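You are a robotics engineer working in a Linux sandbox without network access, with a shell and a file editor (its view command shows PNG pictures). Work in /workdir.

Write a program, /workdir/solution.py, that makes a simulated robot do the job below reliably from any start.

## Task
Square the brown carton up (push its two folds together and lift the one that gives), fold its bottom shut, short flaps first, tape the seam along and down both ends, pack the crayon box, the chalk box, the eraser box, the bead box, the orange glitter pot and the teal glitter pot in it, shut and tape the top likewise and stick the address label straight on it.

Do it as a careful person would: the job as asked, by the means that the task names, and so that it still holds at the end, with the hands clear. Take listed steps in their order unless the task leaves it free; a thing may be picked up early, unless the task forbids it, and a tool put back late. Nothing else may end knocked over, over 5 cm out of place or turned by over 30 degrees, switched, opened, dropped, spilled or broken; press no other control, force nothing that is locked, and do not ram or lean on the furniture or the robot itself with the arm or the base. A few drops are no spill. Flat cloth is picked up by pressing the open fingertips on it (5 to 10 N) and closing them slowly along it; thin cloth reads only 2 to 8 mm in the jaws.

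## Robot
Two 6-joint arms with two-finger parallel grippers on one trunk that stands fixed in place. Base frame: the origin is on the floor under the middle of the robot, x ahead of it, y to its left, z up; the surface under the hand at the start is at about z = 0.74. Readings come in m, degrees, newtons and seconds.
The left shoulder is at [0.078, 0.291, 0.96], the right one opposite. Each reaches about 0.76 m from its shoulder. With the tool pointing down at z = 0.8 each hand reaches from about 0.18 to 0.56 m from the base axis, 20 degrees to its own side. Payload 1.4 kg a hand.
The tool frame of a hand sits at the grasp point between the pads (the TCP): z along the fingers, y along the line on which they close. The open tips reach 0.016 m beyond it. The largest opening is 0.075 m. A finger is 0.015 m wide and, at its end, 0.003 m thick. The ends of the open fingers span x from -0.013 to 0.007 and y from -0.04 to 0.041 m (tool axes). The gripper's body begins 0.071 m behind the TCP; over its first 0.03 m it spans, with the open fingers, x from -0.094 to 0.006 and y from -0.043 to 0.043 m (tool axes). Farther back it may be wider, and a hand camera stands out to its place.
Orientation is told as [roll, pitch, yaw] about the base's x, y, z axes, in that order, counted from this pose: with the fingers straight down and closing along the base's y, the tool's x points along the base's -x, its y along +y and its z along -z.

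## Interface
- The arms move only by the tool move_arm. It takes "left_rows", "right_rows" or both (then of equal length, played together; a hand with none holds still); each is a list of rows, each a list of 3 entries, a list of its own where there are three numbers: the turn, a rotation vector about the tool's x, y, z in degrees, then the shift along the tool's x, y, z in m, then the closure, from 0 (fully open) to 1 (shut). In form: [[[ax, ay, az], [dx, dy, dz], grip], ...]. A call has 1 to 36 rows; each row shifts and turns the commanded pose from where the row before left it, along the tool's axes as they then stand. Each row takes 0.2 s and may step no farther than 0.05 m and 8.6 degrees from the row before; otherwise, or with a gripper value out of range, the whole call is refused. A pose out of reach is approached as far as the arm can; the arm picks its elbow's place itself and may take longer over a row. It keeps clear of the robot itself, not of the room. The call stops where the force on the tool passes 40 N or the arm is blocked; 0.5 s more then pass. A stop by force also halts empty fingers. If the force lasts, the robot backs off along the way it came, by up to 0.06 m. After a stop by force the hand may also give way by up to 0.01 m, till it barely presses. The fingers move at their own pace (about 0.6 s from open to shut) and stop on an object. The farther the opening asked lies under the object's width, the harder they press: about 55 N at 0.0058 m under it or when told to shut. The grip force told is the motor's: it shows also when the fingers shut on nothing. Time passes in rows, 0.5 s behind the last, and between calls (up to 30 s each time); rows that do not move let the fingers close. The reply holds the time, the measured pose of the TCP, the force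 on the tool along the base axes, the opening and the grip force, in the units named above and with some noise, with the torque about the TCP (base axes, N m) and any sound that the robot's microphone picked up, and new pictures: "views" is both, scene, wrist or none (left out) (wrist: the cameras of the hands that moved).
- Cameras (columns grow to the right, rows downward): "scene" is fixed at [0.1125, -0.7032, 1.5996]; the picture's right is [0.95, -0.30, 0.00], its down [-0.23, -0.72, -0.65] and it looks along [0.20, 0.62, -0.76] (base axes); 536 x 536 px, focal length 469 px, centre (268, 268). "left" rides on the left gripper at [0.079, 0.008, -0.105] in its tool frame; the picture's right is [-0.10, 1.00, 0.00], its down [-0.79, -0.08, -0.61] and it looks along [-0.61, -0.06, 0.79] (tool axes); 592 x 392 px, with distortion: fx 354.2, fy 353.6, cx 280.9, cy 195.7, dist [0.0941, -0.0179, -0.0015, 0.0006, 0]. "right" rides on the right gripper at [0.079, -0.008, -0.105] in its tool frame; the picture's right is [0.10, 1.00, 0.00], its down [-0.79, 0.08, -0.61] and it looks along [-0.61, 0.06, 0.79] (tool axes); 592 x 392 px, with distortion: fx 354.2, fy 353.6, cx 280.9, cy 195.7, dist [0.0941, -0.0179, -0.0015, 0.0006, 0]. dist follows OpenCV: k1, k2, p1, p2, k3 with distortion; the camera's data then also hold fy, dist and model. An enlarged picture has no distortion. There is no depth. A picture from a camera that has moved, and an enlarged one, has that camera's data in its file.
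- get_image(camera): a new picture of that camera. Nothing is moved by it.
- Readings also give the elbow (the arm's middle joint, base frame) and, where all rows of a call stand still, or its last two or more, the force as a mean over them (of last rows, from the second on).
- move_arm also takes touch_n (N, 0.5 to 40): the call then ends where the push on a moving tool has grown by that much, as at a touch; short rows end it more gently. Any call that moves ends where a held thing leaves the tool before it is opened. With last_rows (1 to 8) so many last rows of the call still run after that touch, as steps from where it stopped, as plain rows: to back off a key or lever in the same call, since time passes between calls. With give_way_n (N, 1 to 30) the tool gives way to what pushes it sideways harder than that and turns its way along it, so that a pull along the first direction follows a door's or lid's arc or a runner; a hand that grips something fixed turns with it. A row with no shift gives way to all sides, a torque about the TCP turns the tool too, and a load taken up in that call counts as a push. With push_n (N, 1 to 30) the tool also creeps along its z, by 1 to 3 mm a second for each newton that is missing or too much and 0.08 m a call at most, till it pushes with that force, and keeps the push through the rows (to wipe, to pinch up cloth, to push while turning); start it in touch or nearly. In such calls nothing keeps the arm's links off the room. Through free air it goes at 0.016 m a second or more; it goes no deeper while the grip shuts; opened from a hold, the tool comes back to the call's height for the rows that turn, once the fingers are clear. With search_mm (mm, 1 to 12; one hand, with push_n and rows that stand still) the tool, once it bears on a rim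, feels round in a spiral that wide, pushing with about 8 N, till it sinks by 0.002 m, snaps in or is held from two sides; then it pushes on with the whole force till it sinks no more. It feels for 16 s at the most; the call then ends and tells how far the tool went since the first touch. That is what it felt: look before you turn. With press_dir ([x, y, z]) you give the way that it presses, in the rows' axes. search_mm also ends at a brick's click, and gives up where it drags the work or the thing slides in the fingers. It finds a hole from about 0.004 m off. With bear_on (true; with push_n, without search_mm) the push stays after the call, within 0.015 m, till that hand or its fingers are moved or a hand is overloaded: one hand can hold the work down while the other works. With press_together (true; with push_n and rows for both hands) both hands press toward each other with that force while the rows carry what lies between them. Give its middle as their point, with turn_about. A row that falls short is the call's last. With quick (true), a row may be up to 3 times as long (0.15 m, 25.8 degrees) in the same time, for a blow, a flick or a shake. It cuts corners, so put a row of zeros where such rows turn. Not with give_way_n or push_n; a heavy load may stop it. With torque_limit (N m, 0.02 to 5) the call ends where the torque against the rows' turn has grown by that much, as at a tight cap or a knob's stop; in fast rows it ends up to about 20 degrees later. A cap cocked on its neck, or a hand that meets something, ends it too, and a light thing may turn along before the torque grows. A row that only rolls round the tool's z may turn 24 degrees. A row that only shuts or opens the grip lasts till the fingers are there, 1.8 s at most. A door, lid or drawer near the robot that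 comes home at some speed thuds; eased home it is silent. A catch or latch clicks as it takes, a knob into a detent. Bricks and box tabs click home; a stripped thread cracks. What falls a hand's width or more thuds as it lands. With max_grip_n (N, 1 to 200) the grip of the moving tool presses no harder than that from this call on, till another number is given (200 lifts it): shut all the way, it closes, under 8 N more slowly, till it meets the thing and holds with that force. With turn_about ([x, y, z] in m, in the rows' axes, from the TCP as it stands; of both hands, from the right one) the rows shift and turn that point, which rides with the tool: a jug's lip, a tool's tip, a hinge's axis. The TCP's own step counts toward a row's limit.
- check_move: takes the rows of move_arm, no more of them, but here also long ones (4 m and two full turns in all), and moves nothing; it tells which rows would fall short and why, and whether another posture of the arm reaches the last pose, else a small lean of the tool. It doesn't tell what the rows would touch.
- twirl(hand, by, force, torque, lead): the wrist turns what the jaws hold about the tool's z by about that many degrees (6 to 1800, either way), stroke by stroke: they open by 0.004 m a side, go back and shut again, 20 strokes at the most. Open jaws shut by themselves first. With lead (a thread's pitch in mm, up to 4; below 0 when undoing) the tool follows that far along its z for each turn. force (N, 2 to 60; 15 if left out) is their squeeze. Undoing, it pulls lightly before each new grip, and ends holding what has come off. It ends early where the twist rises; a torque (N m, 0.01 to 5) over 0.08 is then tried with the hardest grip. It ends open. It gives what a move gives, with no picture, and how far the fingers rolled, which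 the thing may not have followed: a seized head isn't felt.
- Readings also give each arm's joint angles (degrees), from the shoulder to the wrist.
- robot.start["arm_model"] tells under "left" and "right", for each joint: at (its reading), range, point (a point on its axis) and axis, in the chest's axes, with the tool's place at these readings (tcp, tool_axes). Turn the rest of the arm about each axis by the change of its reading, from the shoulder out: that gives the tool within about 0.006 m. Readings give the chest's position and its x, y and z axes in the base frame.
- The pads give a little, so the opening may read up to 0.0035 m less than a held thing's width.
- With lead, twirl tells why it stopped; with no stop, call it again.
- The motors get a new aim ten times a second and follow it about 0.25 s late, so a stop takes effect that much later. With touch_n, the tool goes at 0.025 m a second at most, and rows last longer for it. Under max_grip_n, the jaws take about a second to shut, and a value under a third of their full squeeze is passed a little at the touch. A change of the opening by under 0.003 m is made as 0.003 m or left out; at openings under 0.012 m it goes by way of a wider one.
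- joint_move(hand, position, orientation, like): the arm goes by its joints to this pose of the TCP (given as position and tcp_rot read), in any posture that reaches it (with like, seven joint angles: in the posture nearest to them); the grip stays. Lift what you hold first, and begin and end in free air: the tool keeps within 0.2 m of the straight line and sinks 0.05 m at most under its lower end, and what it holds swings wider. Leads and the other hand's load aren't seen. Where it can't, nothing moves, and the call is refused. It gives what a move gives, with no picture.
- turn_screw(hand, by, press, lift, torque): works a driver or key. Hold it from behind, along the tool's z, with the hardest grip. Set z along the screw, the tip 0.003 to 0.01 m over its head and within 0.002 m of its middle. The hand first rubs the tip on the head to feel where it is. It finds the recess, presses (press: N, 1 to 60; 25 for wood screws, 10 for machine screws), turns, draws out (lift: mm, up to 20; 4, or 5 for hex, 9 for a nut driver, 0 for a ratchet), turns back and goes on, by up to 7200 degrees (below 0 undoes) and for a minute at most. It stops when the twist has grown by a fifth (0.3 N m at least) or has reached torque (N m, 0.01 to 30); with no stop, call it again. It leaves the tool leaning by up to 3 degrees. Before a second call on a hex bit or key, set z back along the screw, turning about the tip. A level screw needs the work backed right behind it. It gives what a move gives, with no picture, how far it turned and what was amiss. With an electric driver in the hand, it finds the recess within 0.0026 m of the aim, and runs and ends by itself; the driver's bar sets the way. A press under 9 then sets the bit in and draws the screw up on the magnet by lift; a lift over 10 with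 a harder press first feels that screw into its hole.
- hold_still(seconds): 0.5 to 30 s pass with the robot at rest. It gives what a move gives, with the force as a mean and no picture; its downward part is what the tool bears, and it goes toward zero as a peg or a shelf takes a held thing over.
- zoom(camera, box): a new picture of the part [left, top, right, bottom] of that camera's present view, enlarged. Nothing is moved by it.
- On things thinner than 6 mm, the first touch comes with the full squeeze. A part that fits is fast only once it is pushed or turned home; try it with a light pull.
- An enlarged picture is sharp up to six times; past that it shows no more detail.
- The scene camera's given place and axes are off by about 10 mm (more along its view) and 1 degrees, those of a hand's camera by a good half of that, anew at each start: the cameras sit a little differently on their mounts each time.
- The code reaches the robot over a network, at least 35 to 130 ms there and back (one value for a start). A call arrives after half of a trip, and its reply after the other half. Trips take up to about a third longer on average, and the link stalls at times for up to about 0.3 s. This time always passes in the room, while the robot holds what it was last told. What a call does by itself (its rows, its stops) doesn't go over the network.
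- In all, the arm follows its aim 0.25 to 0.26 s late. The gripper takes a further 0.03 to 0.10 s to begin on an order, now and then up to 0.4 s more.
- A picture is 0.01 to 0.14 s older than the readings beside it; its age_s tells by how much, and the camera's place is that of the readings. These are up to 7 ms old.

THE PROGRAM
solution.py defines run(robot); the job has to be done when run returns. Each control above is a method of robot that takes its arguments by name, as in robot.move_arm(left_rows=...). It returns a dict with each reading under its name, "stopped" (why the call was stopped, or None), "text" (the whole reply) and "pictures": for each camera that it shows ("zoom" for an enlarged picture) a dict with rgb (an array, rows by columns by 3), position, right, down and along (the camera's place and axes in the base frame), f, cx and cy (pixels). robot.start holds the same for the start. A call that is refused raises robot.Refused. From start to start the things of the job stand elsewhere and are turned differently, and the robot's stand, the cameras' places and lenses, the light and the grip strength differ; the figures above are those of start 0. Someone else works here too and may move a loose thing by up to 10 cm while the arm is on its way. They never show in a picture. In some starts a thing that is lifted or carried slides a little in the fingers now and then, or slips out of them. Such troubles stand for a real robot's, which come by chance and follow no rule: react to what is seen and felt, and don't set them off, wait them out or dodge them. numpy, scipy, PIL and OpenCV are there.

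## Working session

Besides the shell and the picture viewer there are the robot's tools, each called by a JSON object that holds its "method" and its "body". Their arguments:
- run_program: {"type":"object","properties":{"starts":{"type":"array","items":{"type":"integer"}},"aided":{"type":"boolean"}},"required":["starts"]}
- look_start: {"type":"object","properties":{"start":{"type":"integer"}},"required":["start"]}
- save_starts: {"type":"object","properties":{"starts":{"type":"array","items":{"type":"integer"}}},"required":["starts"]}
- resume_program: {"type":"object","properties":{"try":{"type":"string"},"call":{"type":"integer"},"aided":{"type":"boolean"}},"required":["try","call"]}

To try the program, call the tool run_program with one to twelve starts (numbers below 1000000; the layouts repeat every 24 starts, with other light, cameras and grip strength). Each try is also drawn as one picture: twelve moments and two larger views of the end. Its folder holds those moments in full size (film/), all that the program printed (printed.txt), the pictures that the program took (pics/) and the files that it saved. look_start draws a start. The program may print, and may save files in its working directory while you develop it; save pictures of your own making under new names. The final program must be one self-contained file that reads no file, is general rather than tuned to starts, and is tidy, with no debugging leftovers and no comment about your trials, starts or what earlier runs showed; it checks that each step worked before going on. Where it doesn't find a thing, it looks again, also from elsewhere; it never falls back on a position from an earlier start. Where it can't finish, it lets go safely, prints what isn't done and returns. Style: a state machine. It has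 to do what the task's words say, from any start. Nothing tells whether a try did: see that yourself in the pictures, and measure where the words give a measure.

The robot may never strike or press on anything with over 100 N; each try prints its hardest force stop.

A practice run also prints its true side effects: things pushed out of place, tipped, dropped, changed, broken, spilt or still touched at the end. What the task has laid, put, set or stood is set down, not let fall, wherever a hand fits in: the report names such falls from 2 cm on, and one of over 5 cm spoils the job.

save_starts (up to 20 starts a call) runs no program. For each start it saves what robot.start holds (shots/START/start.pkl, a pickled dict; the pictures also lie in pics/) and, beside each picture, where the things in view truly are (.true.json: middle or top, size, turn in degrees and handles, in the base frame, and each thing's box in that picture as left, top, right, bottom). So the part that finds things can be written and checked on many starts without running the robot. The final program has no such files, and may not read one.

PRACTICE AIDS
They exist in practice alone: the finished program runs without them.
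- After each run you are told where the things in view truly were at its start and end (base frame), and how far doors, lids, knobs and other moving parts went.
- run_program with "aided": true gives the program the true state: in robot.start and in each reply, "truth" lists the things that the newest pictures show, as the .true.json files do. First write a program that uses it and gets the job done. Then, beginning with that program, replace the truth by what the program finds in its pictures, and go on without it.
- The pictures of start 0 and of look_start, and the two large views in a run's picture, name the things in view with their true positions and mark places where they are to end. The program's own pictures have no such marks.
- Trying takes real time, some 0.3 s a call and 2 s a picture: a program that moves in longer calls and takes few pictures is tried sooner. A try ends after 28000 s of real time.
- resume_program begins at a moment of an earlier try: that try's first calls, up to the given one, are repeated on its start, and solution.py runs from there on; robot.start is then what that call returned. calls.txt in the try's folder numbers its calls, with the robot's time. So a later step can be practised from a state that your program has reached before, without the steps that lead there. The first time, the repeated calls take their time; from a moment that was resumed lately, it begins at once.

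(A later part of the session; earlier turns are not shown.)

```bash
cd /workdir; cat src/a_head.py src/b_arm.py
```

```text
"""Erect, tape, pack, close and label a carton with two soft arms.

The job is a state machine (class Job). The arms first calibrate themselves on the flat carton.
Lengths are in metres, angles in degrees, places in the robot's base frame.
"""
import re
from collections import Counter, namedtuple

import cv2
import numpy as np
from scipy import ndimage
from scipy.optimize import least_squares
from scipy.spatial.transform import Rotation, Slerp

X, Y, Z = np.eye(3)
HANDS = ("left", "right")
SIDE = {"left": 1.0, "right": -1.0}
TABLE = 0.74


class Trouble(Exception):
    """A step did not work and could not be put right."""


# ---------------------------------------------------------------- geometry

def vec(*numbers):
    return np.array(numbers, float)


def norm(v):
    return float(np.linalg.norm(v))


def unit(v):
    return np.asarray(v, float) / (np.linalg.norm(v, axis=-1, keepdims=True) + 1e-12)


def dot(a, b):
    return (a * b).sum(-1)


def sin(degrees):
    return np.sin(np.radians(degrees))


def cos(degrees):
    return np.cos(np.radians(degrees))


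def angle_of(x, y):
    return np.degrees(np.arctan2(y, x))


def heading(v):
    return float(angle_of(v[0], v[1]))


def wrap(angle, period=360.0):
    return (angle + period / 2) % period - period / 2


def rot(axis, degrees):
    x, y, z = unit(axis)
    cross = np.array([[0, -z, y], [z, 0, -x], [-y, x, 0]])
    return np.eye(3) + sin(degrees) * cross + (1 - cos(degrees)) * cross @ cross


def rotvec(R):
    return np.degrees(Rotation.from_matrix(R).as_rotvec())


def from_rotvec(v):
    return rot(v, norm(v))


def axes(z, x=None, y=None):
    """Right-handed axes from the z axis and a hint for one of the others."""
    z = unit(z)
    y = unit(np.cross(z, x)) if x is not None else unit(np.asarray(y, float) - np.dot(y, z) * z)
    return np.column_stack([np.cross(y, z), y, z])


class Pose(namedtuple("Pose", "p R")):
    """A place and a turn. `a @ b` chains poses, `a @ points` maps points out of the frame."""

    def __matmul__(self, other):
        if isinstance(other, Pose):
            return Pose(self.p + self.R @ other.p, self.R @ other.R)
        return self.p + np.asarray(other, float) @ self.R.T

    def inverse(self):
        return Pose(-self.R.T @ self.p, self.R.T)

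    def local(self, points):
        return (np.asarray(points, float) - self.p) @ self.R

    def shifted(self, by):
        return Pose(self.p + by, self.R)

    def turned(self, R, about):
        return Pose(about + R @ (self.p - about), R @ self.R)

    def toward(self, other, part):
        turn = from_rotvec(part * rotvec(self.R.T @ other.R))
        return Pose(self.p + part * (other.p - self.p), self.R @ turn)

    @property
    def yaw(self):
        return heading(self.R[:, 0])


def stack(poses):
    return Pose(np.array([pose.p for pose in poses]), np.array([pose.R for pose in poses]))


def level(x, y, z, yaw):
    return Pose(vec(x, y, z), rot(Z, yaw))


Block = namedtuple("Block", "pose half")


def block(frame, low, high):
    """The box between two corners of a frame."""
    low, high = np.asarray(low, float), np.asarray(high, float)
    return Block(Pose(frame @ ((low + high) / 2), frame.R), np.abs(high - low) / 2)


def moved(box, frame):
    return Block(frame @ box.pose, box.half)


def distance_to(box, points):
    beyond = np.abs(box.pose.local(points)) - box.half
    return np.linalg.norm(np.maximum(beyond, 0), axis=-1) + np.minimum(beyond.max(-1), 0)


def corners_of(box):
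    return box.pose @ (vec(*[(x, y, z) for x in (-1, 1) for y in (-1, 1) for z in (-1, 1)]) * box.half)


def gap(box, others):
    """The least distance between the corners of one box and the others, or theirs and it."""
    return min(distance_to(a, corners_of(b)).min() for other in others for a, b in ((box, other), (other, box)))


def near(frame, other, distance, turn):
    return norm((frame.p - other.p)[:2]) < distance and abs(wrap(frame.yaw - other.yaw)) < turn


def inside(corners, points):
    """How far points lie inside a convex outline."""
    sides = unit(np.roll(corners, -1, 0) - corners)
    return dot(points[..., None, :2] - corners, sides[:, ::-1] * vec(-1, 1)).min(-1)


BASE = level(0, 0, 0, 0)


# ---------------------------------------------------------------- the arms

DOWN = np.diag([-1.0, 1.0, -1.0])
TIP = vec(-0.003, 0, 0.016)
WIDEST = 0.075
LIMITS = vec((-148, 173), (-88, 118), (2, 175), (-88, 88), (2, 178), (-118, 118))
FRICTION = vec(0.25, 1.05, 0.9, 1.05, 0.95, 0.9)
WIND_UP = 0.075
STIFFNESS = np.radians(vec(80, 80, 80, 10, 10, 10))

# An arm's errors: joint zeros, shift and tilt of its foot, sag of four joints under their load,
# shift and tilt of its camera. The usual values, and how far they may lie from them.
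USUAL_ERRORS = vec(0, 0, .3, 1.2, .8, 0, .006, 0, 0, 0, -.8, 0, .06, .04, .45, .9, 0, 0, 0, 0, 0, 0)
ERROR_SPREAD = vec(.3, .8, .6, 1.5, 1.5, 6, .006, .005, .005, .5, .6, .3, .06, .08, .2, .4,
                   .005, .005, .005, .45, .45, .45)

# Balls that cover the hand, in the tool's axes: x, y, z, radius.
FINGER_BALLS = vec((-.003, .002, .008, .008), (-.002, .004, -.008, .008), (-.017, .004, -.009, .008),
                   (-.005, .008, -.026, .011), (-.029, .007, -.028, .011), (-.008, .012, -.05, .014),
                   (-.042, .011, -.045, .013), (-.063, .011, -.055, .012), (-.082, .011, -.061, .011))
TIP_BALLS = [9, 10, 11, 18, 19, 20]
PALM_BALLS = vec(*[(x, y, -.086, .017) for x in (-.009, -.044, -.079) for y in (-.031, 0, .031)],
                 (-.044, 0, -.125, .036), (-.082, 0, -.118, .018), (.018, 0, -.122, .011),
                 (.046, 0, -.12, .011), (.082, 0, -.116, .021))


def chain(hand, q):
    """Tool places, tool axes, points along the links and joint loads for rows of joint angles."""
    s = SIDE[hand]
    q = np.atleast_2d(q)[:, :, None]
    out = cos(q[:, 0]) * X - s * sin(q[:, 0]) * Y
    across = np.cross(Z, out)

    def pitched(angle):
        return cos(angle) * out - sin(angle) * Z, sin(angle) * out + cos(angle) * Z

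    shoulder = vec(.06, .3 * s, .96) + .02 * out
    elbow = shoulder + .264 * pitched(q[:, 1])[1]
    ahead, above = pitched(q[:, 1] + q[:, 2] - 90)
    wrist = elbow + .245 * ahead + .06 * above
    link, up = pitched(q[:, 1] + q[:, 2] + q[:, 3] - 90)
    knuckle = wrist + .074 * link
    swing, roll = s * (q[:, 4] - 90), -s * q[:, 5]
    z = cos(swing) * link + sin(swing) * across
    side = cos(swing) * across - sin(swing) * link
    x = sin(roll) * side - cos(roll) * up
    p = knuckle + .1663 * z + .044 * x
    masses = [(1, 1.47, (shoulder + elbow) / 2), (2, .98, (elbow + wrist) / 2),
              (3, .47, .3 * wrist + .7 * knuckle), (4, 1.0, knuckle + .052 * z)]
    joints = [(1, shoulder, across), (2, elbow, across), (3, wrist, across), (4, knuckle, s * up)]
    loads = [sum((np.cross(middle - at, -9.81 * mass * Z) * axis).sum(1)
                 for link_number, mass, middle in masses if link_number >= number)
             for number, at, axis in joints]
    links = [shoulder, elbow, elbow + .06 * above, wrist, knuckle, knuckle + .055 * up]
    return p, np.stack([x, np.cross(z, x), z], -1), np.stack(links, 1), np.stack(loads, 1)


def joint_angles(hand, pose):
    """The joint angles (elbow up) of one or many tool poses; beyond reach the elbow leaves its range."""
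    s = SIDE[hand]
    x, z = pose.R[..., 0], pose.R[..., 2]
    knuckle = pose.p - .1663 * z - .044 * x - vec(.06, .3 * s, .96)
    out = unit(knuckle * vec(1, 1, 0))
    across = np.cross(Z, out)
    link = unit(z - dot(z, across)[..., None] * across)
    wrist = knuckle - .074 * link - .02 * out
    upper, fore = .264, np.hypot(.245, .06)
    span = (dot(wrist, wrist) - upper ** 2 - fore ** 2) / (2 * upper * fore)
    bend = np.degrees(np.arccos(np.clip(span, -1, 1)))
    q2 = angle_of(wrist[..., 2], dot(wrist, out)) - angle_of(upper + fore * cos(bend), fore * sin(bend))
    q3 = bend + angle_of(.245, .06) - 100 * np.maximum(span - 1, 0)
    q4 = wrap(angle_of(dot(link, out), -link[..., 2]) - q2 - q3 + 90)
    q5 = 90 + s * angle_of(dot(z, link), dot(z, across))
    under = np.cross(across, link)
    q6 = -s * angle_of(dot(under, x), dot(np.cross(under, x), z))
    return np.stack([-s * angle_of(out[..., 0], out[..., 1]), q2, q3, q4, q5, q6], -1)


def levers(hand, q, point):
    """Joint torques (rows) for a newton along each base axis (columns) at a point of the tool."""
    p, R, _, _ = chain(hand, q + .01 * np.vstack([np.zeros(6), np.eye(6)]))
    places = p + R @ point
    return (places[1:] - places[0]) / np.radians(.01)


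def room_in_joints(q):
    """Degrees left to the nearest joint stop, to a straight elbow or to a locked wrist."""
    q = np.asarray(q)
    stops = np.minimum(q - LIMITS[:, 0], LIMITS[:, 1] - q).min(-1)
    return np.minimum(stops, np.minimum((q[..., 2] - 24) / 2, 78 - np.abs(q[..., 4] - 90)))


def foot_error(hand, errors):
    foot, tilt = vec(.06, .3 * SIDE[hand], .919), from_rotvec(errors[9:12])
    return Pose(foot - tilt @ foot + errors[6:9], tilt)


def joint_errors(hand, q, errors):
    return errors[:6] + np.pad(errors[12:16] * chain(hand, q)[3], ((0, 0), (1, 1)))


def true_chain(hand, q, errors):
    """Where the tool and the links really are at these motor angles."""
    p, R, links, _ = chain(hand, q + joint_errors(hand, q, errors))
    foot = foot_error(hand, errors)
    return foot @ p, foot.R @ R, foot @ links


def read_pose(reply, hand):
    turn = Rotation.from_euler("xyz", reply[hand + "_tcp_rot"], degrees=True).as_matrix()
    return Pose(np.array(reply[hand + "_position"], float), turn @ DOWN)


def pointing(toward, tilt, roll=0.0):
    """Tool axes: straight down, then tilted so that the fingers point toward a heading, then rolled."""
    return rot(Z, toward) @ rot(Y, -tilt) @ DOWN @ rot(Z, roll)


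def tip_at(point, R):
    """The tool pose that puts the middle between the fingertips at a point."""
    return Pose(np.asarray(point, float) - R @ TIP, R)


def drawn_back(pose, distance):
    return pose.shifted(-distance * pose.R[:, 2])


def closure(width):
    return float(np.clip(1 - width / WIDEST, 0, 1))


class Arm:
    """One arm: its calibration, its last readings and what it was last told."""

    def __init__(self, hand, reply):
        self.hand = hand
        self.errors = USUAL_ERRORS.copy()
        self.sent = read_pose(reply, hand)
        self.q = self.aim = joint_angles(hand, self.sent)
        self.lead = self.bias = np.zeros(6)
        self.force = np.zeros(3)
        self.carry()
        self.width = reply[hand + "_gripper_width"]
        self.grip = closure(self.width)
        picture = reply["pictures"][hand]
        self.mount = self.sent.inverse() @ Camera(picture).pose

    def read(self, reply):
        self.q = joint_angles(self.hand, read_pose(reply, self.hand))
        self.width = reply[self.hand + "_gripper_width"]

    def carry(self, held=None, balls=np.zeros((0, 4)), weight=0.0, weight_at=np.zeros(3)):
        """Note what the hand holds: its frame in the tool's axes, balls that cover it and its weight."""
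        frame = BASE if held is None else held
        self.held, self.load = held, np.c_[frame @ balls[:, :3], balls[:, 3]]
        self.weight, self.weight_at, self.presses_at = weight, frame @ weight_at, TIP

    @property
    def pinching(self):
        return self.grip == 1 and self.width > .0012

    def pose_at(self, q):
        p, R, _ = true_chain(self.hand, q, self.errors)
        return Pose(p[0], R[0])

    @property
    def strain(self):
        """How far each motor is behind its command."""
        return self.aim + self.lead + self.bias - self.q

    def bias_for(self, q, force):
        """How far beyond these angles the soft motors must be sent to bear the load and press."""
        if not self.weight and not force.any():
            return np.zeros(6)
        return (levers(self.hand, q, self.presses_at) @ force
                + levers(self.hand, q, self.weight_at)[:, 2] * self.weight) / STIFFNESS

    def force_for(self, deflection):
        """The force at the pressing point that best explains so much give in the motors."""
        per_newton = levers(self.hand, self.q, self.presses_at) / STIFFNESS[:, None]
        return np.linalg.lstsq(per_newton / FRICTION[:, None], deflection / FRICTION, rcond=None)[0]

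    @property
    def felt(self):
        """The force with which the hand presses."""
        return self.force_for(self.strain - self.bias_for(self.q, np.zeros(3)))

    @property
    def wanting(self):
        """The further force that would bring the hand to its aim."""
        return self.force_for(self.aim - self.q + WIND_UP * self.strain)

    @property
    def pose(self):
        return self.pose_at(self.q - WIND_UP * self.strain)

    @property
    def aimed(self):
        return self.pose_at(self.aim)

    @property
    def tip(self):
        return self.pose @ TIP

    def angles(self, pose):
        """The motor angles that really bring the tool to a pose, or to each of a stack of poses."""
        foot = foot_error(self.hand, self.errors).inverse()
        q = joint_angles(self.hand, Pose(foot @ pose.p, foot.R @ pose.R))
        return q - joint_errors(self.hand, q.reshape(-1, 6), self.errors).reshape(q.shape)

    def room(self, *poses):
        return float(room_in_joints(self.angles(stack(poses))).min())

    def balls(self, q, width=None):
        """Middles (rows by balls by 3) and radii of balls that cover the arm and its load."""
        p, R, links = true_chain(self.hand, q, self.errors)
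        finger = FINGER_BALLS + vec(0, (self.width if width is None else width) / 2, 0, 0)
        tool = np.vstack([finger, finger * vec(1, -1, 1, 1), PALM_BALLS, self.load])
        spots = [(0, 1, .5, .05), (0, 1, .8, .05), (1, 2, .3, .06), (2, 3, .25, .04), (2, 3, .5, .04),
                 (2, 3, .75, .04), (2, 3, 1, .045), (3, 4, 1, .038), (4, 5, 1, .04)]
        along = np.stack([links[:, a] + part * (links[:, b] - links[:, a]) for a, b, part, _ in spots], 1)
        middles = np.concatenate([along, p[:, None] + np.einsum("nij,kj->nki", R, tool[:, :3])], 1)
        return middles, np.r_[[spot[3] for spot in spots], tool[:, 3]]
```

```bash
cd /workdir; cat src/h_job.py src/f_carton.py
```

```text
# ---------------------------------------------------------------- laying out the work

def work_spot(card, on_table):
    """The carton as it is to stand: in easy reach, well on the table and clear of the card."""
    def cost(carton):
        return abs(carton.pose.p[0] - .47) + 10 * (max(.13 - on_table(carton.pose.p), 0) + max(.04 - gap(carton.hull, [card]), 0))

    return min((standing(x, -.05 - .5 * max(x - .47, 0), -38) for x in np.arange(.43, .531, .005)), key=cost)


def work_zones(carton, beside=.14):
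    """What must be free round the carton, for the hands and for the gun."""
    ground = level(*carton.pose.p[:2], TABLE, carton.pose.yaw)
    return [block(ground, (-.2, -.14, 0), (.15, beside, .06)), block(ground, (-.2, -.04, 0), (.22, .04, .06))]


def squaring_room(body, flat, work):
    squaring = Squaring(body, flat)
    return min(squaring.room, StandingUp(body, squaring.lying(65), work._replace(corner=65)).room)


def squaring_spot(body, flat, work):
    """The place nearest to the flat carton where it can be squared and stood up."""
    places = [level(x, y, TABLE, yaw) for x in (.43, .45, .47, .49) for y in (0, .04, .08, .12) for yaw in (-100, -90, -80)]
    places = [place for place in places if gap(moved(FLAT, place), [body.things["card"]]) > .015]
    places.sort(key=lambda place: norm(place.p - flat.p) + .002 * abs(wrap(place.yaw - flat.yaw)))
    rooms = []
    for place in [flat] + places:
        rooms.append(squaring_room(body, place, work))
        if rooms[-1] > (8 if place is flat else 11):
            break
    log("  squaring rooms", ints(rooms))
    return ([flat] + places)[int(np.argmax(rooms))]


# ---------------------------------------------------------------- the job

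ANY_CARD = block(BASE, (.6, -.45, .7), (1.2, .4, 1.04))
SQUARE, LABEL_ON, GUN_BACK = "square the carton up", "stick the label on", "put the tape gun back"
SHUT_END = {end: f"fold the {end} shut and tape it" for end in ("bottom", "top")}
PACK = {name: f"pack the {name}" for name in GOODS}


class Job:
    """The state machine. Each state does one step, checks it and names the next state.

    After trouble the hands let go and draw back, and the state begins again with a new look."""

    TRIES = {"make_room": 16, "place_flat": 14, "square": 8, "pack": 24, "true_up": 8, "centre": 40, "lean": 8, "fold": 8, "tape": 6, "review": 10}
    AFTER_TROUBLE = {"fold": "review", "tape": "review", "lean": "review"}

    def __init__(self, robot):
        self.body = Body(robot)
        self.eyes = Eyes(self.body)
        self.state, self.visits = "find_carton", Counter()
        self.todo = [SQUARE, SHUT_END["bottom"], *PACK.values(), SHUT_END["top"], LABEL_ON]
        self.flat = self.flat_goal = self.carton = self.work = None
        self.gun_home = self.gun_rest = self.gun_grip = self.in_hand = None

    def step(self):
        self.visits[self.state] += 1
        if self.visits[self.state] > self.TRIES.get(self.state, 4):
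            raise Trouble(f"no progress in state {self.state}")
        try:
            self.state = getattr(self, self.state)()
        except (Trouble, self.body.robot.Refused) as trouble:
            print(f"{self.state}: {trouble}"); log("TROUBLE", self.state, trouble)
            self.let_go()
            self.state = self.AFTER_TROUBLE.get(self.state, self.state)

    def let_go(self):
        """Put down what is held, stop pressing, and draw the hands back."""
        body = self.body
        if "gun" not in body.things and self.gun_rest is not None and holds_gun(body):
            self.lay_gun(self.gun_rest)
        if self.in_hand and body.left.width > .02:
            self.put_aside()
        self.in_hand = None
        for hand, arm in body.arms.items():
            arm.carry()
            body.move(**{hand: [FREE] + [closure(arm.width + .02)] * 3 * arm.pinching}, max_grip_n=200)
        for hand in HANDS:
            body.leave(hand)
        body.park(*HANDS)

    def done(self, step):
        if step in self.todo:
            self.todo.remove(step)

    @property
    def end(self):
        """The end of the carton that is being shut."""
        return "bottom" if SHUT_END["bottom"] in self.todo else "top"

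    def see_carton(self, **doubt):
        carton = self.eyes.carton(self.carton, **doubt) or self.eyes.carton(self.carton, **{**doubt, "spread": .05, "turn": 20})
        if carton is None:
            raise Trouble("the carton is not as expected")
        self.carton = carton
        return carton

    # -------------------------------------------------------------- getting ready

    def find_carton(self):
        body = self.body
        body.move(left=0.0, right=0.0)
        body.things["card"] = ANY_CARD
        self.flat = self.eyes.flat()
        self.eyes.seek("card")
        return "calibrate"

    def calibrate(self):
        body, sightings = self.body, {}
        for hand, arm in body.arms.items():
            sightings[hand] = []
            for pose in calibration_poses(body, hand, self.flat, 11):
                body.travel(hand, pose)
                body.wait(.5)
                camera = body.picture(hand)
                edges = aligned_on_flat(camera, self.flat)
                if edges is not None:
                    sightings[hand].append(Sighting(arm.q - WIND_UP * arm.strain, camera, edges))
            body.park(hand)
        before, self.flat = self.flat, self.eyes.flat(self.flat)
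        camera = body.look(self.flat.p, .28)
        edges = aligned_on_flat(camera, self.flat)
        if not near(before, self.flat, .005, 1.5) or edges is None or min(map(len, sightings.values())) < 6:
            return "calibrate"
        self.flat, misfits = calibrate(body, self.flat, sightings, [Sighting(None, camera, edges)]); log("calibrated", {h: len(s) for h, s in sightings.items()}, np.round(misfits, 1), self.flat.p, self.flat.yaw)
        return "survey"

    def survey(self):
        body, eyes = self.body, self.eyes
        eyes.table = None
        missing = eyes.seek("card", "gun", "feeder", *GOODS)
        if missing:
            raise Trouble("not to be seen: " + ", ".join(missing))
        self.work = work_spot(body.things["card"], eyes.on_table)
        self.flat = eyes.flat(self.flat)
        self.flat_goal = squaring_spot(body, self.flat, self.work); log("  work", self.work.pose.p, "flat", self.flat.p, round(self.flat.yaw), "->", self.flat_goal.p, round(self.flat_goal.yaw))
        return "shift_gun"

    def zones(self, beside=.14):
        """What must be kept free for the steps to come."""
        zones = work_zones(self.work, beside)
        if SQUARE in self.todo:
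            zones += [moved(FLAT, frame) for frame in sliding_way(self.flat, self.flat_goal, FLAT, self.body.things["card"])]
            zones.append(block(self.flat_goal, (-.225, -.09, 0), (.225, .09, .06)))
        return zones

    def fetch_gun(self, grip=None):
        """Take the gun up in this grip, or in the plain one that reaches it."""
        body, eyes = self.body, self.eyes
        for _ in range(4):
            gun = eyes.places["gun"] if "gun" in body.things else eyes.find("gun")
            chosen = grip or plain_grip(body, gun)
            over_gun(body, gun, chosen)
            if eyes.confirm("gun", "right") and take_gun(body, eyes.places["gun"], chosen):
                return chosen
            body.right.carry()
        raise Trouble("the tape gun could not be taken")

    def lay_gun(self, place):
        lay_gun(self.body, place)
        self.eyes.note("gun", place)
        if not self.eyes.confirm("gun", "right"):
            raise Trouble("the tape gun does not lie where it was put")

    def shift_gun(self):
        """Lay the gun out of the way, and turned so that it can be taken for taping."""
        body, eyes = self.body, self.eyes
        self.gun_grip = self.fetch_gun()
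        self.gun_rest = eyes.places["gun"]
        if self.gun_home is None:
            self.gun_home = eyes.places["gun"]
            self.todo.append(GUN_BACK)
        self.gun_rest = gun_rest(body, self.gun_grip, self.zones() + body.surroundings, eyes.on_table)
        self.lay_gun(self.gun_rest)
        body.park("right")
        return "make_room"

    def take(self, name, to_pack):
        """Take up one of the goods; tell whether the jaws hold it."""
        body, eyes = self.body, self.eyes
        grip, _ = best_grip(body, name, eyes.places[name], to_pack)
        over_good(body, name, eyes.places[name], grip)
        if not eyes.confirm(name, "left"):
            return False
        self.in_hand = name
        if not pick(body, name, eyes.places[name], grip):
            raise Trouble(f"the {name} is not held")
        return True

    def put_aside(self):
        body, good = self.body, GOODS[self.in_hand]
        spots = grid((.27, .18), (.6, .56), .02, TABLE).reshape(-1, 3)
        gaps = np.min([distance_to(zone, spots) for zone in self.zones(.17)] + [self.eyes.on_table(spots)], 0)
        place = set_aside(body, self.in_hand, spots[gaps > good.size[0] / 2 + .025, :2])
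        self.eyes.note(self.in_hand, place)
        self.in_hand = None

    def make_room(self):
        """Move the goods that lie in the way of the work."""
        for name in GOODS:
            if name not in self.body.things:
                self.eyes.find(name)
            if gap(self.body.things[name], self.zones(.17)) < .008:
                if self.take(name, False):
                    self.put_aside()
                return "make_room"
        self.body.park("left")
        return "place_flat"

    # -------------------------------------------------------------- opening the carton

    def place_flat(self):
        body = self.body
        self.flat = self.eyes.flat(self.flat)
        if near(self.flat, self.flat_goal, .01, 4) or squaring_room(body, self.flat, self.work) > 8:
            return "square"
        way = sliding_way(self.flat, self.flat_goal, FLAT, body.things["card"])
        count = slide(body, way, FLAT, FLAT_CLAMPS, vec(5, 0, -2))
        if not count:
            raise Trouble("the flat carton cannot be slid into reach")
        self.flat = way[count - 1]
        body.things["carton"] = moved(FLAT, self.flat)
        body.park(*HANDS)
        return "place_flat"

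    def square(self):
        body = self.body
        squaring = Squaring(body, self.flat)
        width, force = ((.012, 18), (.015, 21), (.009, 21))[(self.visits["square"] - 1) % 3]
        squaring.reach(width)
        if not near(self.eyes.flat(self.flat), self.flat, .006, 2) or not squaring.pop(force):
            return "place_flat"
        squaring.open(); dbg("opened")
        self.carton = squaring.lying(62)
        return "stand_up"

    def stand_up(self):
        body = self.body
        body.things["carton"] = self.carton
        body.park("right")
        lying = self.see_carton(spread=.02, shear=14)
        if lying.corner < 15:
            return "place_flat"
        upright = self.work._replace(corner=lying.corner)
        standing_up = StandingUp(body, lying, upright); log("  stand", standing_up.option, round(standing_up.room))
        standing_up.reach()
        if not standing_up.pinch():
            raise Trouble("the flap is not between the jaws")
        standing_up.lift(); dbg("stood")
        self.carton = upright
        return "true_up"

    def true_up(self):
        """Bring the tube to its spot and square it, with the far flap leaned in as a brace."""
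        carton = self.see_carton(spread=.02, turn=10, shear=12)
        lean_far_flap(self.body, carton, truing_shapes(carton, self.work)); dbg("trued")
        self.carton = self.work.folded([FAR], 25)
        return "crease"

    def crease(self):
        body, carton = self.body, self.see_carton(shear=10, bend=(6, 15, 6, 6))
        if carton.upper[FAR] < 10 or not near(carton.pose, self.work.pose, .025, 8):
            self.let_go()
            return "true_up"
        crease_far_flap(body, carton); dbg("creased")
        self.carton = body.things["carton"] = carton.folded([FAR], 60)._replace(corner=90.0)
        body.move(left=[closure(.045)] * 3 + [body.left.aimed.shifted(.045 * Z)], speed=.08)
        body.park(*HANDS)
        carton = self.see_carton(shear=6, bend=(6, 15, 6, 6))
        if carton.upper[FAR] < 42 or abs(carton.corner - 90) > 9:
            return "crease"
        self.done(SQUARE)
        return "centre"

    # -------------------------------------------------------------- shutting and taping an end

    def fold(self):
        body, carton = self.body, self.carton
        folding = Folding(body, carton._replace(corner=90.0))
        if carton.upper[LEFT] < 30:
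            folding.short_flaps(body)
        folding.left_flap(body)
        self.carton = folding.right_flap(body, self.eyes)
        return "tape"

    def review(self):
        """After trouble with the flaps, see from all sides how they stand."""
        self.carton = self.carton._replace(upper=(70.0, 70.0, 25.0, 45.0))
        carton = self.see_carton(views=3, spread=.025, turn=10, shear=4, bend=(25,) * 4)
        return "check_tape" if min(carton.upper[RIGHT:]) > 78 else "centre"

    def tape(self):
        body = self.body
        if not body.left.force.any():
            self.carton = hold_shut(body, self.eyes, self.carton)
        self.fetch_gun(REVERSED)
        carton = self.see_carton(spread=.008, turn=3, bend=(0, 0, 15, 15))
        if min(carton.upper) < 78:
            raise Trouble("the flaps are not shut")
        carton = self.carton = carton._replace(upper=SHUT)
        taping = Taping(body, carton)
        taping.begin(); dbg("begun")
        taping.hold_down(carton); dbg("held")
        taping.finish(); dbg("cut")
        self.lay_gun(self.gun_rest)
        body.move(left=[FREE, body.left.aimed.shifted(.04 * Z)])
        body.park(*HANDS)
        return "check_tape"

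    def check_tape(self):
        carton = self.see_carton(bend=(0, 0, 15, 15)); tape_views(self, carton)
        if min(carton.upper) < 78:
            raise Trouble("the tape does not hold the flaps")
        end = self.end
        self.carton = carton._replace(upper=SHUT)
        self.done(SHUT_END[end])
        return "turn" if end == "bottom" else "label"

    def turn(self):
        turn_over(self.body, self.carton)
        self.carton = standing(*self.carton.pose.p[:2], self.carton.pose.yaw, lower=SHUT)
        self.see_carton(spread=.02, turn=8)
        return "centre"

    def slide_carton(self, goal):
        body, carton = self.body, self.carton
        shape = moved(carton.hull, carton.pose.inverse())
        way = sliding_way(carton.pose, level(*goal.p[:2], carton.pose.p[2], goal.yaw), shape, body.things["card"])
        count = slide(body, way, shape, CARTON_CLAMPS, 4 * X)
        if not count:
            raise Trouble("the carton cannot be slid")
        self.carton = body.things["carton"] = carton._replace(pose=way[count - 1])
        self.see_carton()

    def centre(self):
        if not near(self.carton.pose, self.work.pose, .018, 7):
            self.slide_carton(self.work.pose)
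            return "centre"
        if self.end == "top" and set(PACK.values()) & set(self.todo):
            return "pack"
        return "lean" if self.carton.upper[FAR] < 10 else "fold"

    def pack(self):
        body = self.body
        name = next(name for name, step in PACK.items() if step in self.todo)
        place = self.eyes.places[name] if name in body.things else self.eyes.find(name)
        to_pack = best_grip(body, name, place, True)[1] > 6
        if not self.take(name, to_pack):
            return "pack"
        if not to_pack:
            self.put_aside()
            return "pack"
        put_in(body, self.carton, name)
        self.in_hand = None
        self.done(PACK[name])
        self.see_carton(spread=.006, turn=3); inside_view(self)
        return "centre"

    def lean(self):
        self.body.park("left")
        lean_far_flap(self.body, self.carton)
        self.carton = self.carton.folded([FAR], 25)
        self.body.park("right")
        self.see_carton(bend=(6, 15, 6, 6))
        return "centre"

    # -------------------------------------------------------------- the label, and clearing up

    def label(self):
        body, eyes = self.body, self.eyes
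        body.travel("right", body.lookout("right", eyes.places["feeder"].shifted(.075 * Z).p, .25))
        if not eyes.confirm("feeder", "right"):
            return "label"
        labelling = Labelling(body, eyes.places["feeder"].shifted(.075 * Z), self.carton)
        labelling.take(); label_view(self, labelling, "taken")
        labelling.bring(); label_view(self, labelling, "laid")
        labelling.stick(); label_view(self, labelling, "stuck")
        labelling.smooth()
        body.park(*HANDS); label_view(self, labelling, "smoothed")
        self.done(LABEL_ON)
        return "return_gun"

    def return_gun(self):
        body, carton = self.body, self.see_carton(bend=(0,) * 4)

        def in_the_way(shift):
            hull = Block(carton.hull.pose.shifted(shift), carton.hull.half)
            room = min(1000 * gun_room(self.gun_home, [hull]), grip_rooms(body, [self.gun_home], [self.gun_grip], [hull])[0] + 4)
            return room < (22 if shift.any() else 10) - 15 * (grip_rooms(body, [self.gun_home], [self.gun_grip])[0] < 18)

        shift = next(y * Y for y in np.arange(0, .3, .01) if y > .28 or not in_the_way(y * Y))
        if shift.any():
            self.slide_carton(carton.pose.shifted(shift))
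            return "return_gun"
        self.fetch_gun(self.gun_grip)
        self.lay_gun(self.gun_home)
        body.park(*HANDS)
        self.done(GUN_BACK)
        return None


# ---------------------------------------------------------------- the opened carton

LONG, SHORT, FLAP, SKIN = .2135, .1535, .075, .0018
NEAR, FAR, RIGHT, LEFT = range(4)
HINGE_HEIGHT = (.0425, .0425, .0465, .0465)
HALF_WIDTH = (SHORT / 2, SHORT / 2, LONG / 2, LONG / 2)
SLIT = .0035


class Carton(namedtuple("Carton", "pose corner upper lower")):
    """The carton about its middle: x along the long walls, z toward the flaps being worked on.

    `corner` is the angle between its walls. `upper` and `lower` hold the angles of the flaps at the
    two ends (0 open, 90 shut), named as they stand for taping: the short ones NEAR and FAR, then
    the long ones RIGHT and LEFT."""

    def hinge(self, side, end=1):
        """A flap's hinge: x points into the carton, z along the open flap."""
        across = SHORT / 2 * vec(cos(self.corner), sin(self.corner), 0)
        place, yaw = [(-LONG / 2 * X, self.corner - 90), (LONG / 2 * X, self.corner + 90),
                      (-across, 90), (across, -90)][side]
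        turn = rot(Z, yaw) if end > 0 else rot(Z, yaw) @ rot(X, 180)
        return self.pose @ Pose(place + end * HINGE_HEIGHT[side] * Z, turn)

    def flap_frame(self, side, end=1, angle=None):
        angle = (self.upper if end > 0 else self.lower)[side] if angle is None else angle
        return self.hinge(side, end) @ Pose(np.zeros(3), rot(Y, angle))

    def flap(self, side, end=1, angle=None):
        half = HALF_WIDTH[side] - SLIT
        return block(self.flap_frame(side, end, angle), (-SKIN, -half, 0), (SKIN, half, FLAP))

    def flaps_up(self, but):
        """The upper flaps that still stand, but for one."""
        return [self.flap(side) for side in range(4) if side != but and self.upper[side] < 80]

    def wall(self, side):
        half = HALF_WIDTH[side]
        return block(self.hinge(side), (-SKIN, -half, -2 * HINGE_HEIGHT[side]), (SKIN, half, 0))

    @property
    def walls(self):
        return [self.wall(side) for side in range(4)]

    @property
    def panels(self):
        return self.walls + [self.flap(side, end) for end in (1, -1) for side in range(4)]

    @property
    def hull(self):
        """The smallest box along its own axes that holds it."""
        points = self.pose.local(np.vstack([corners_of(panel) for panel in self.panels]))
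        return block(self.pose, points.min(0), points.max(0))

    def on_flap(self, side, angle, radius=.055, along=0.0):
        """Where a fingertip is when it bears on the outside of an upper flap."""
        return self.flap_frame(side, 1, angle) @ vec(-.004, along, radius)

    def folded(self, sides, angle):
        return self._replace(upper=tuple(angle if side in sides else was for side, was in enumerate(self.upper)))


OPEN, SHUT = (0.0,) * 4, (90.0,) * 4


def standing(x, y, yaw, corner=90.0, upper=OPEN, lower=OPEN):
    """The carton standing on its lower flaps, open or shut."""
    height = HINGE_HEIGHT[LEFT] + (FLAP if lower == OPEN else SKIN)
    return Carton(level(x, y, TABLE + height, yaw), corner, upper, lower)
```

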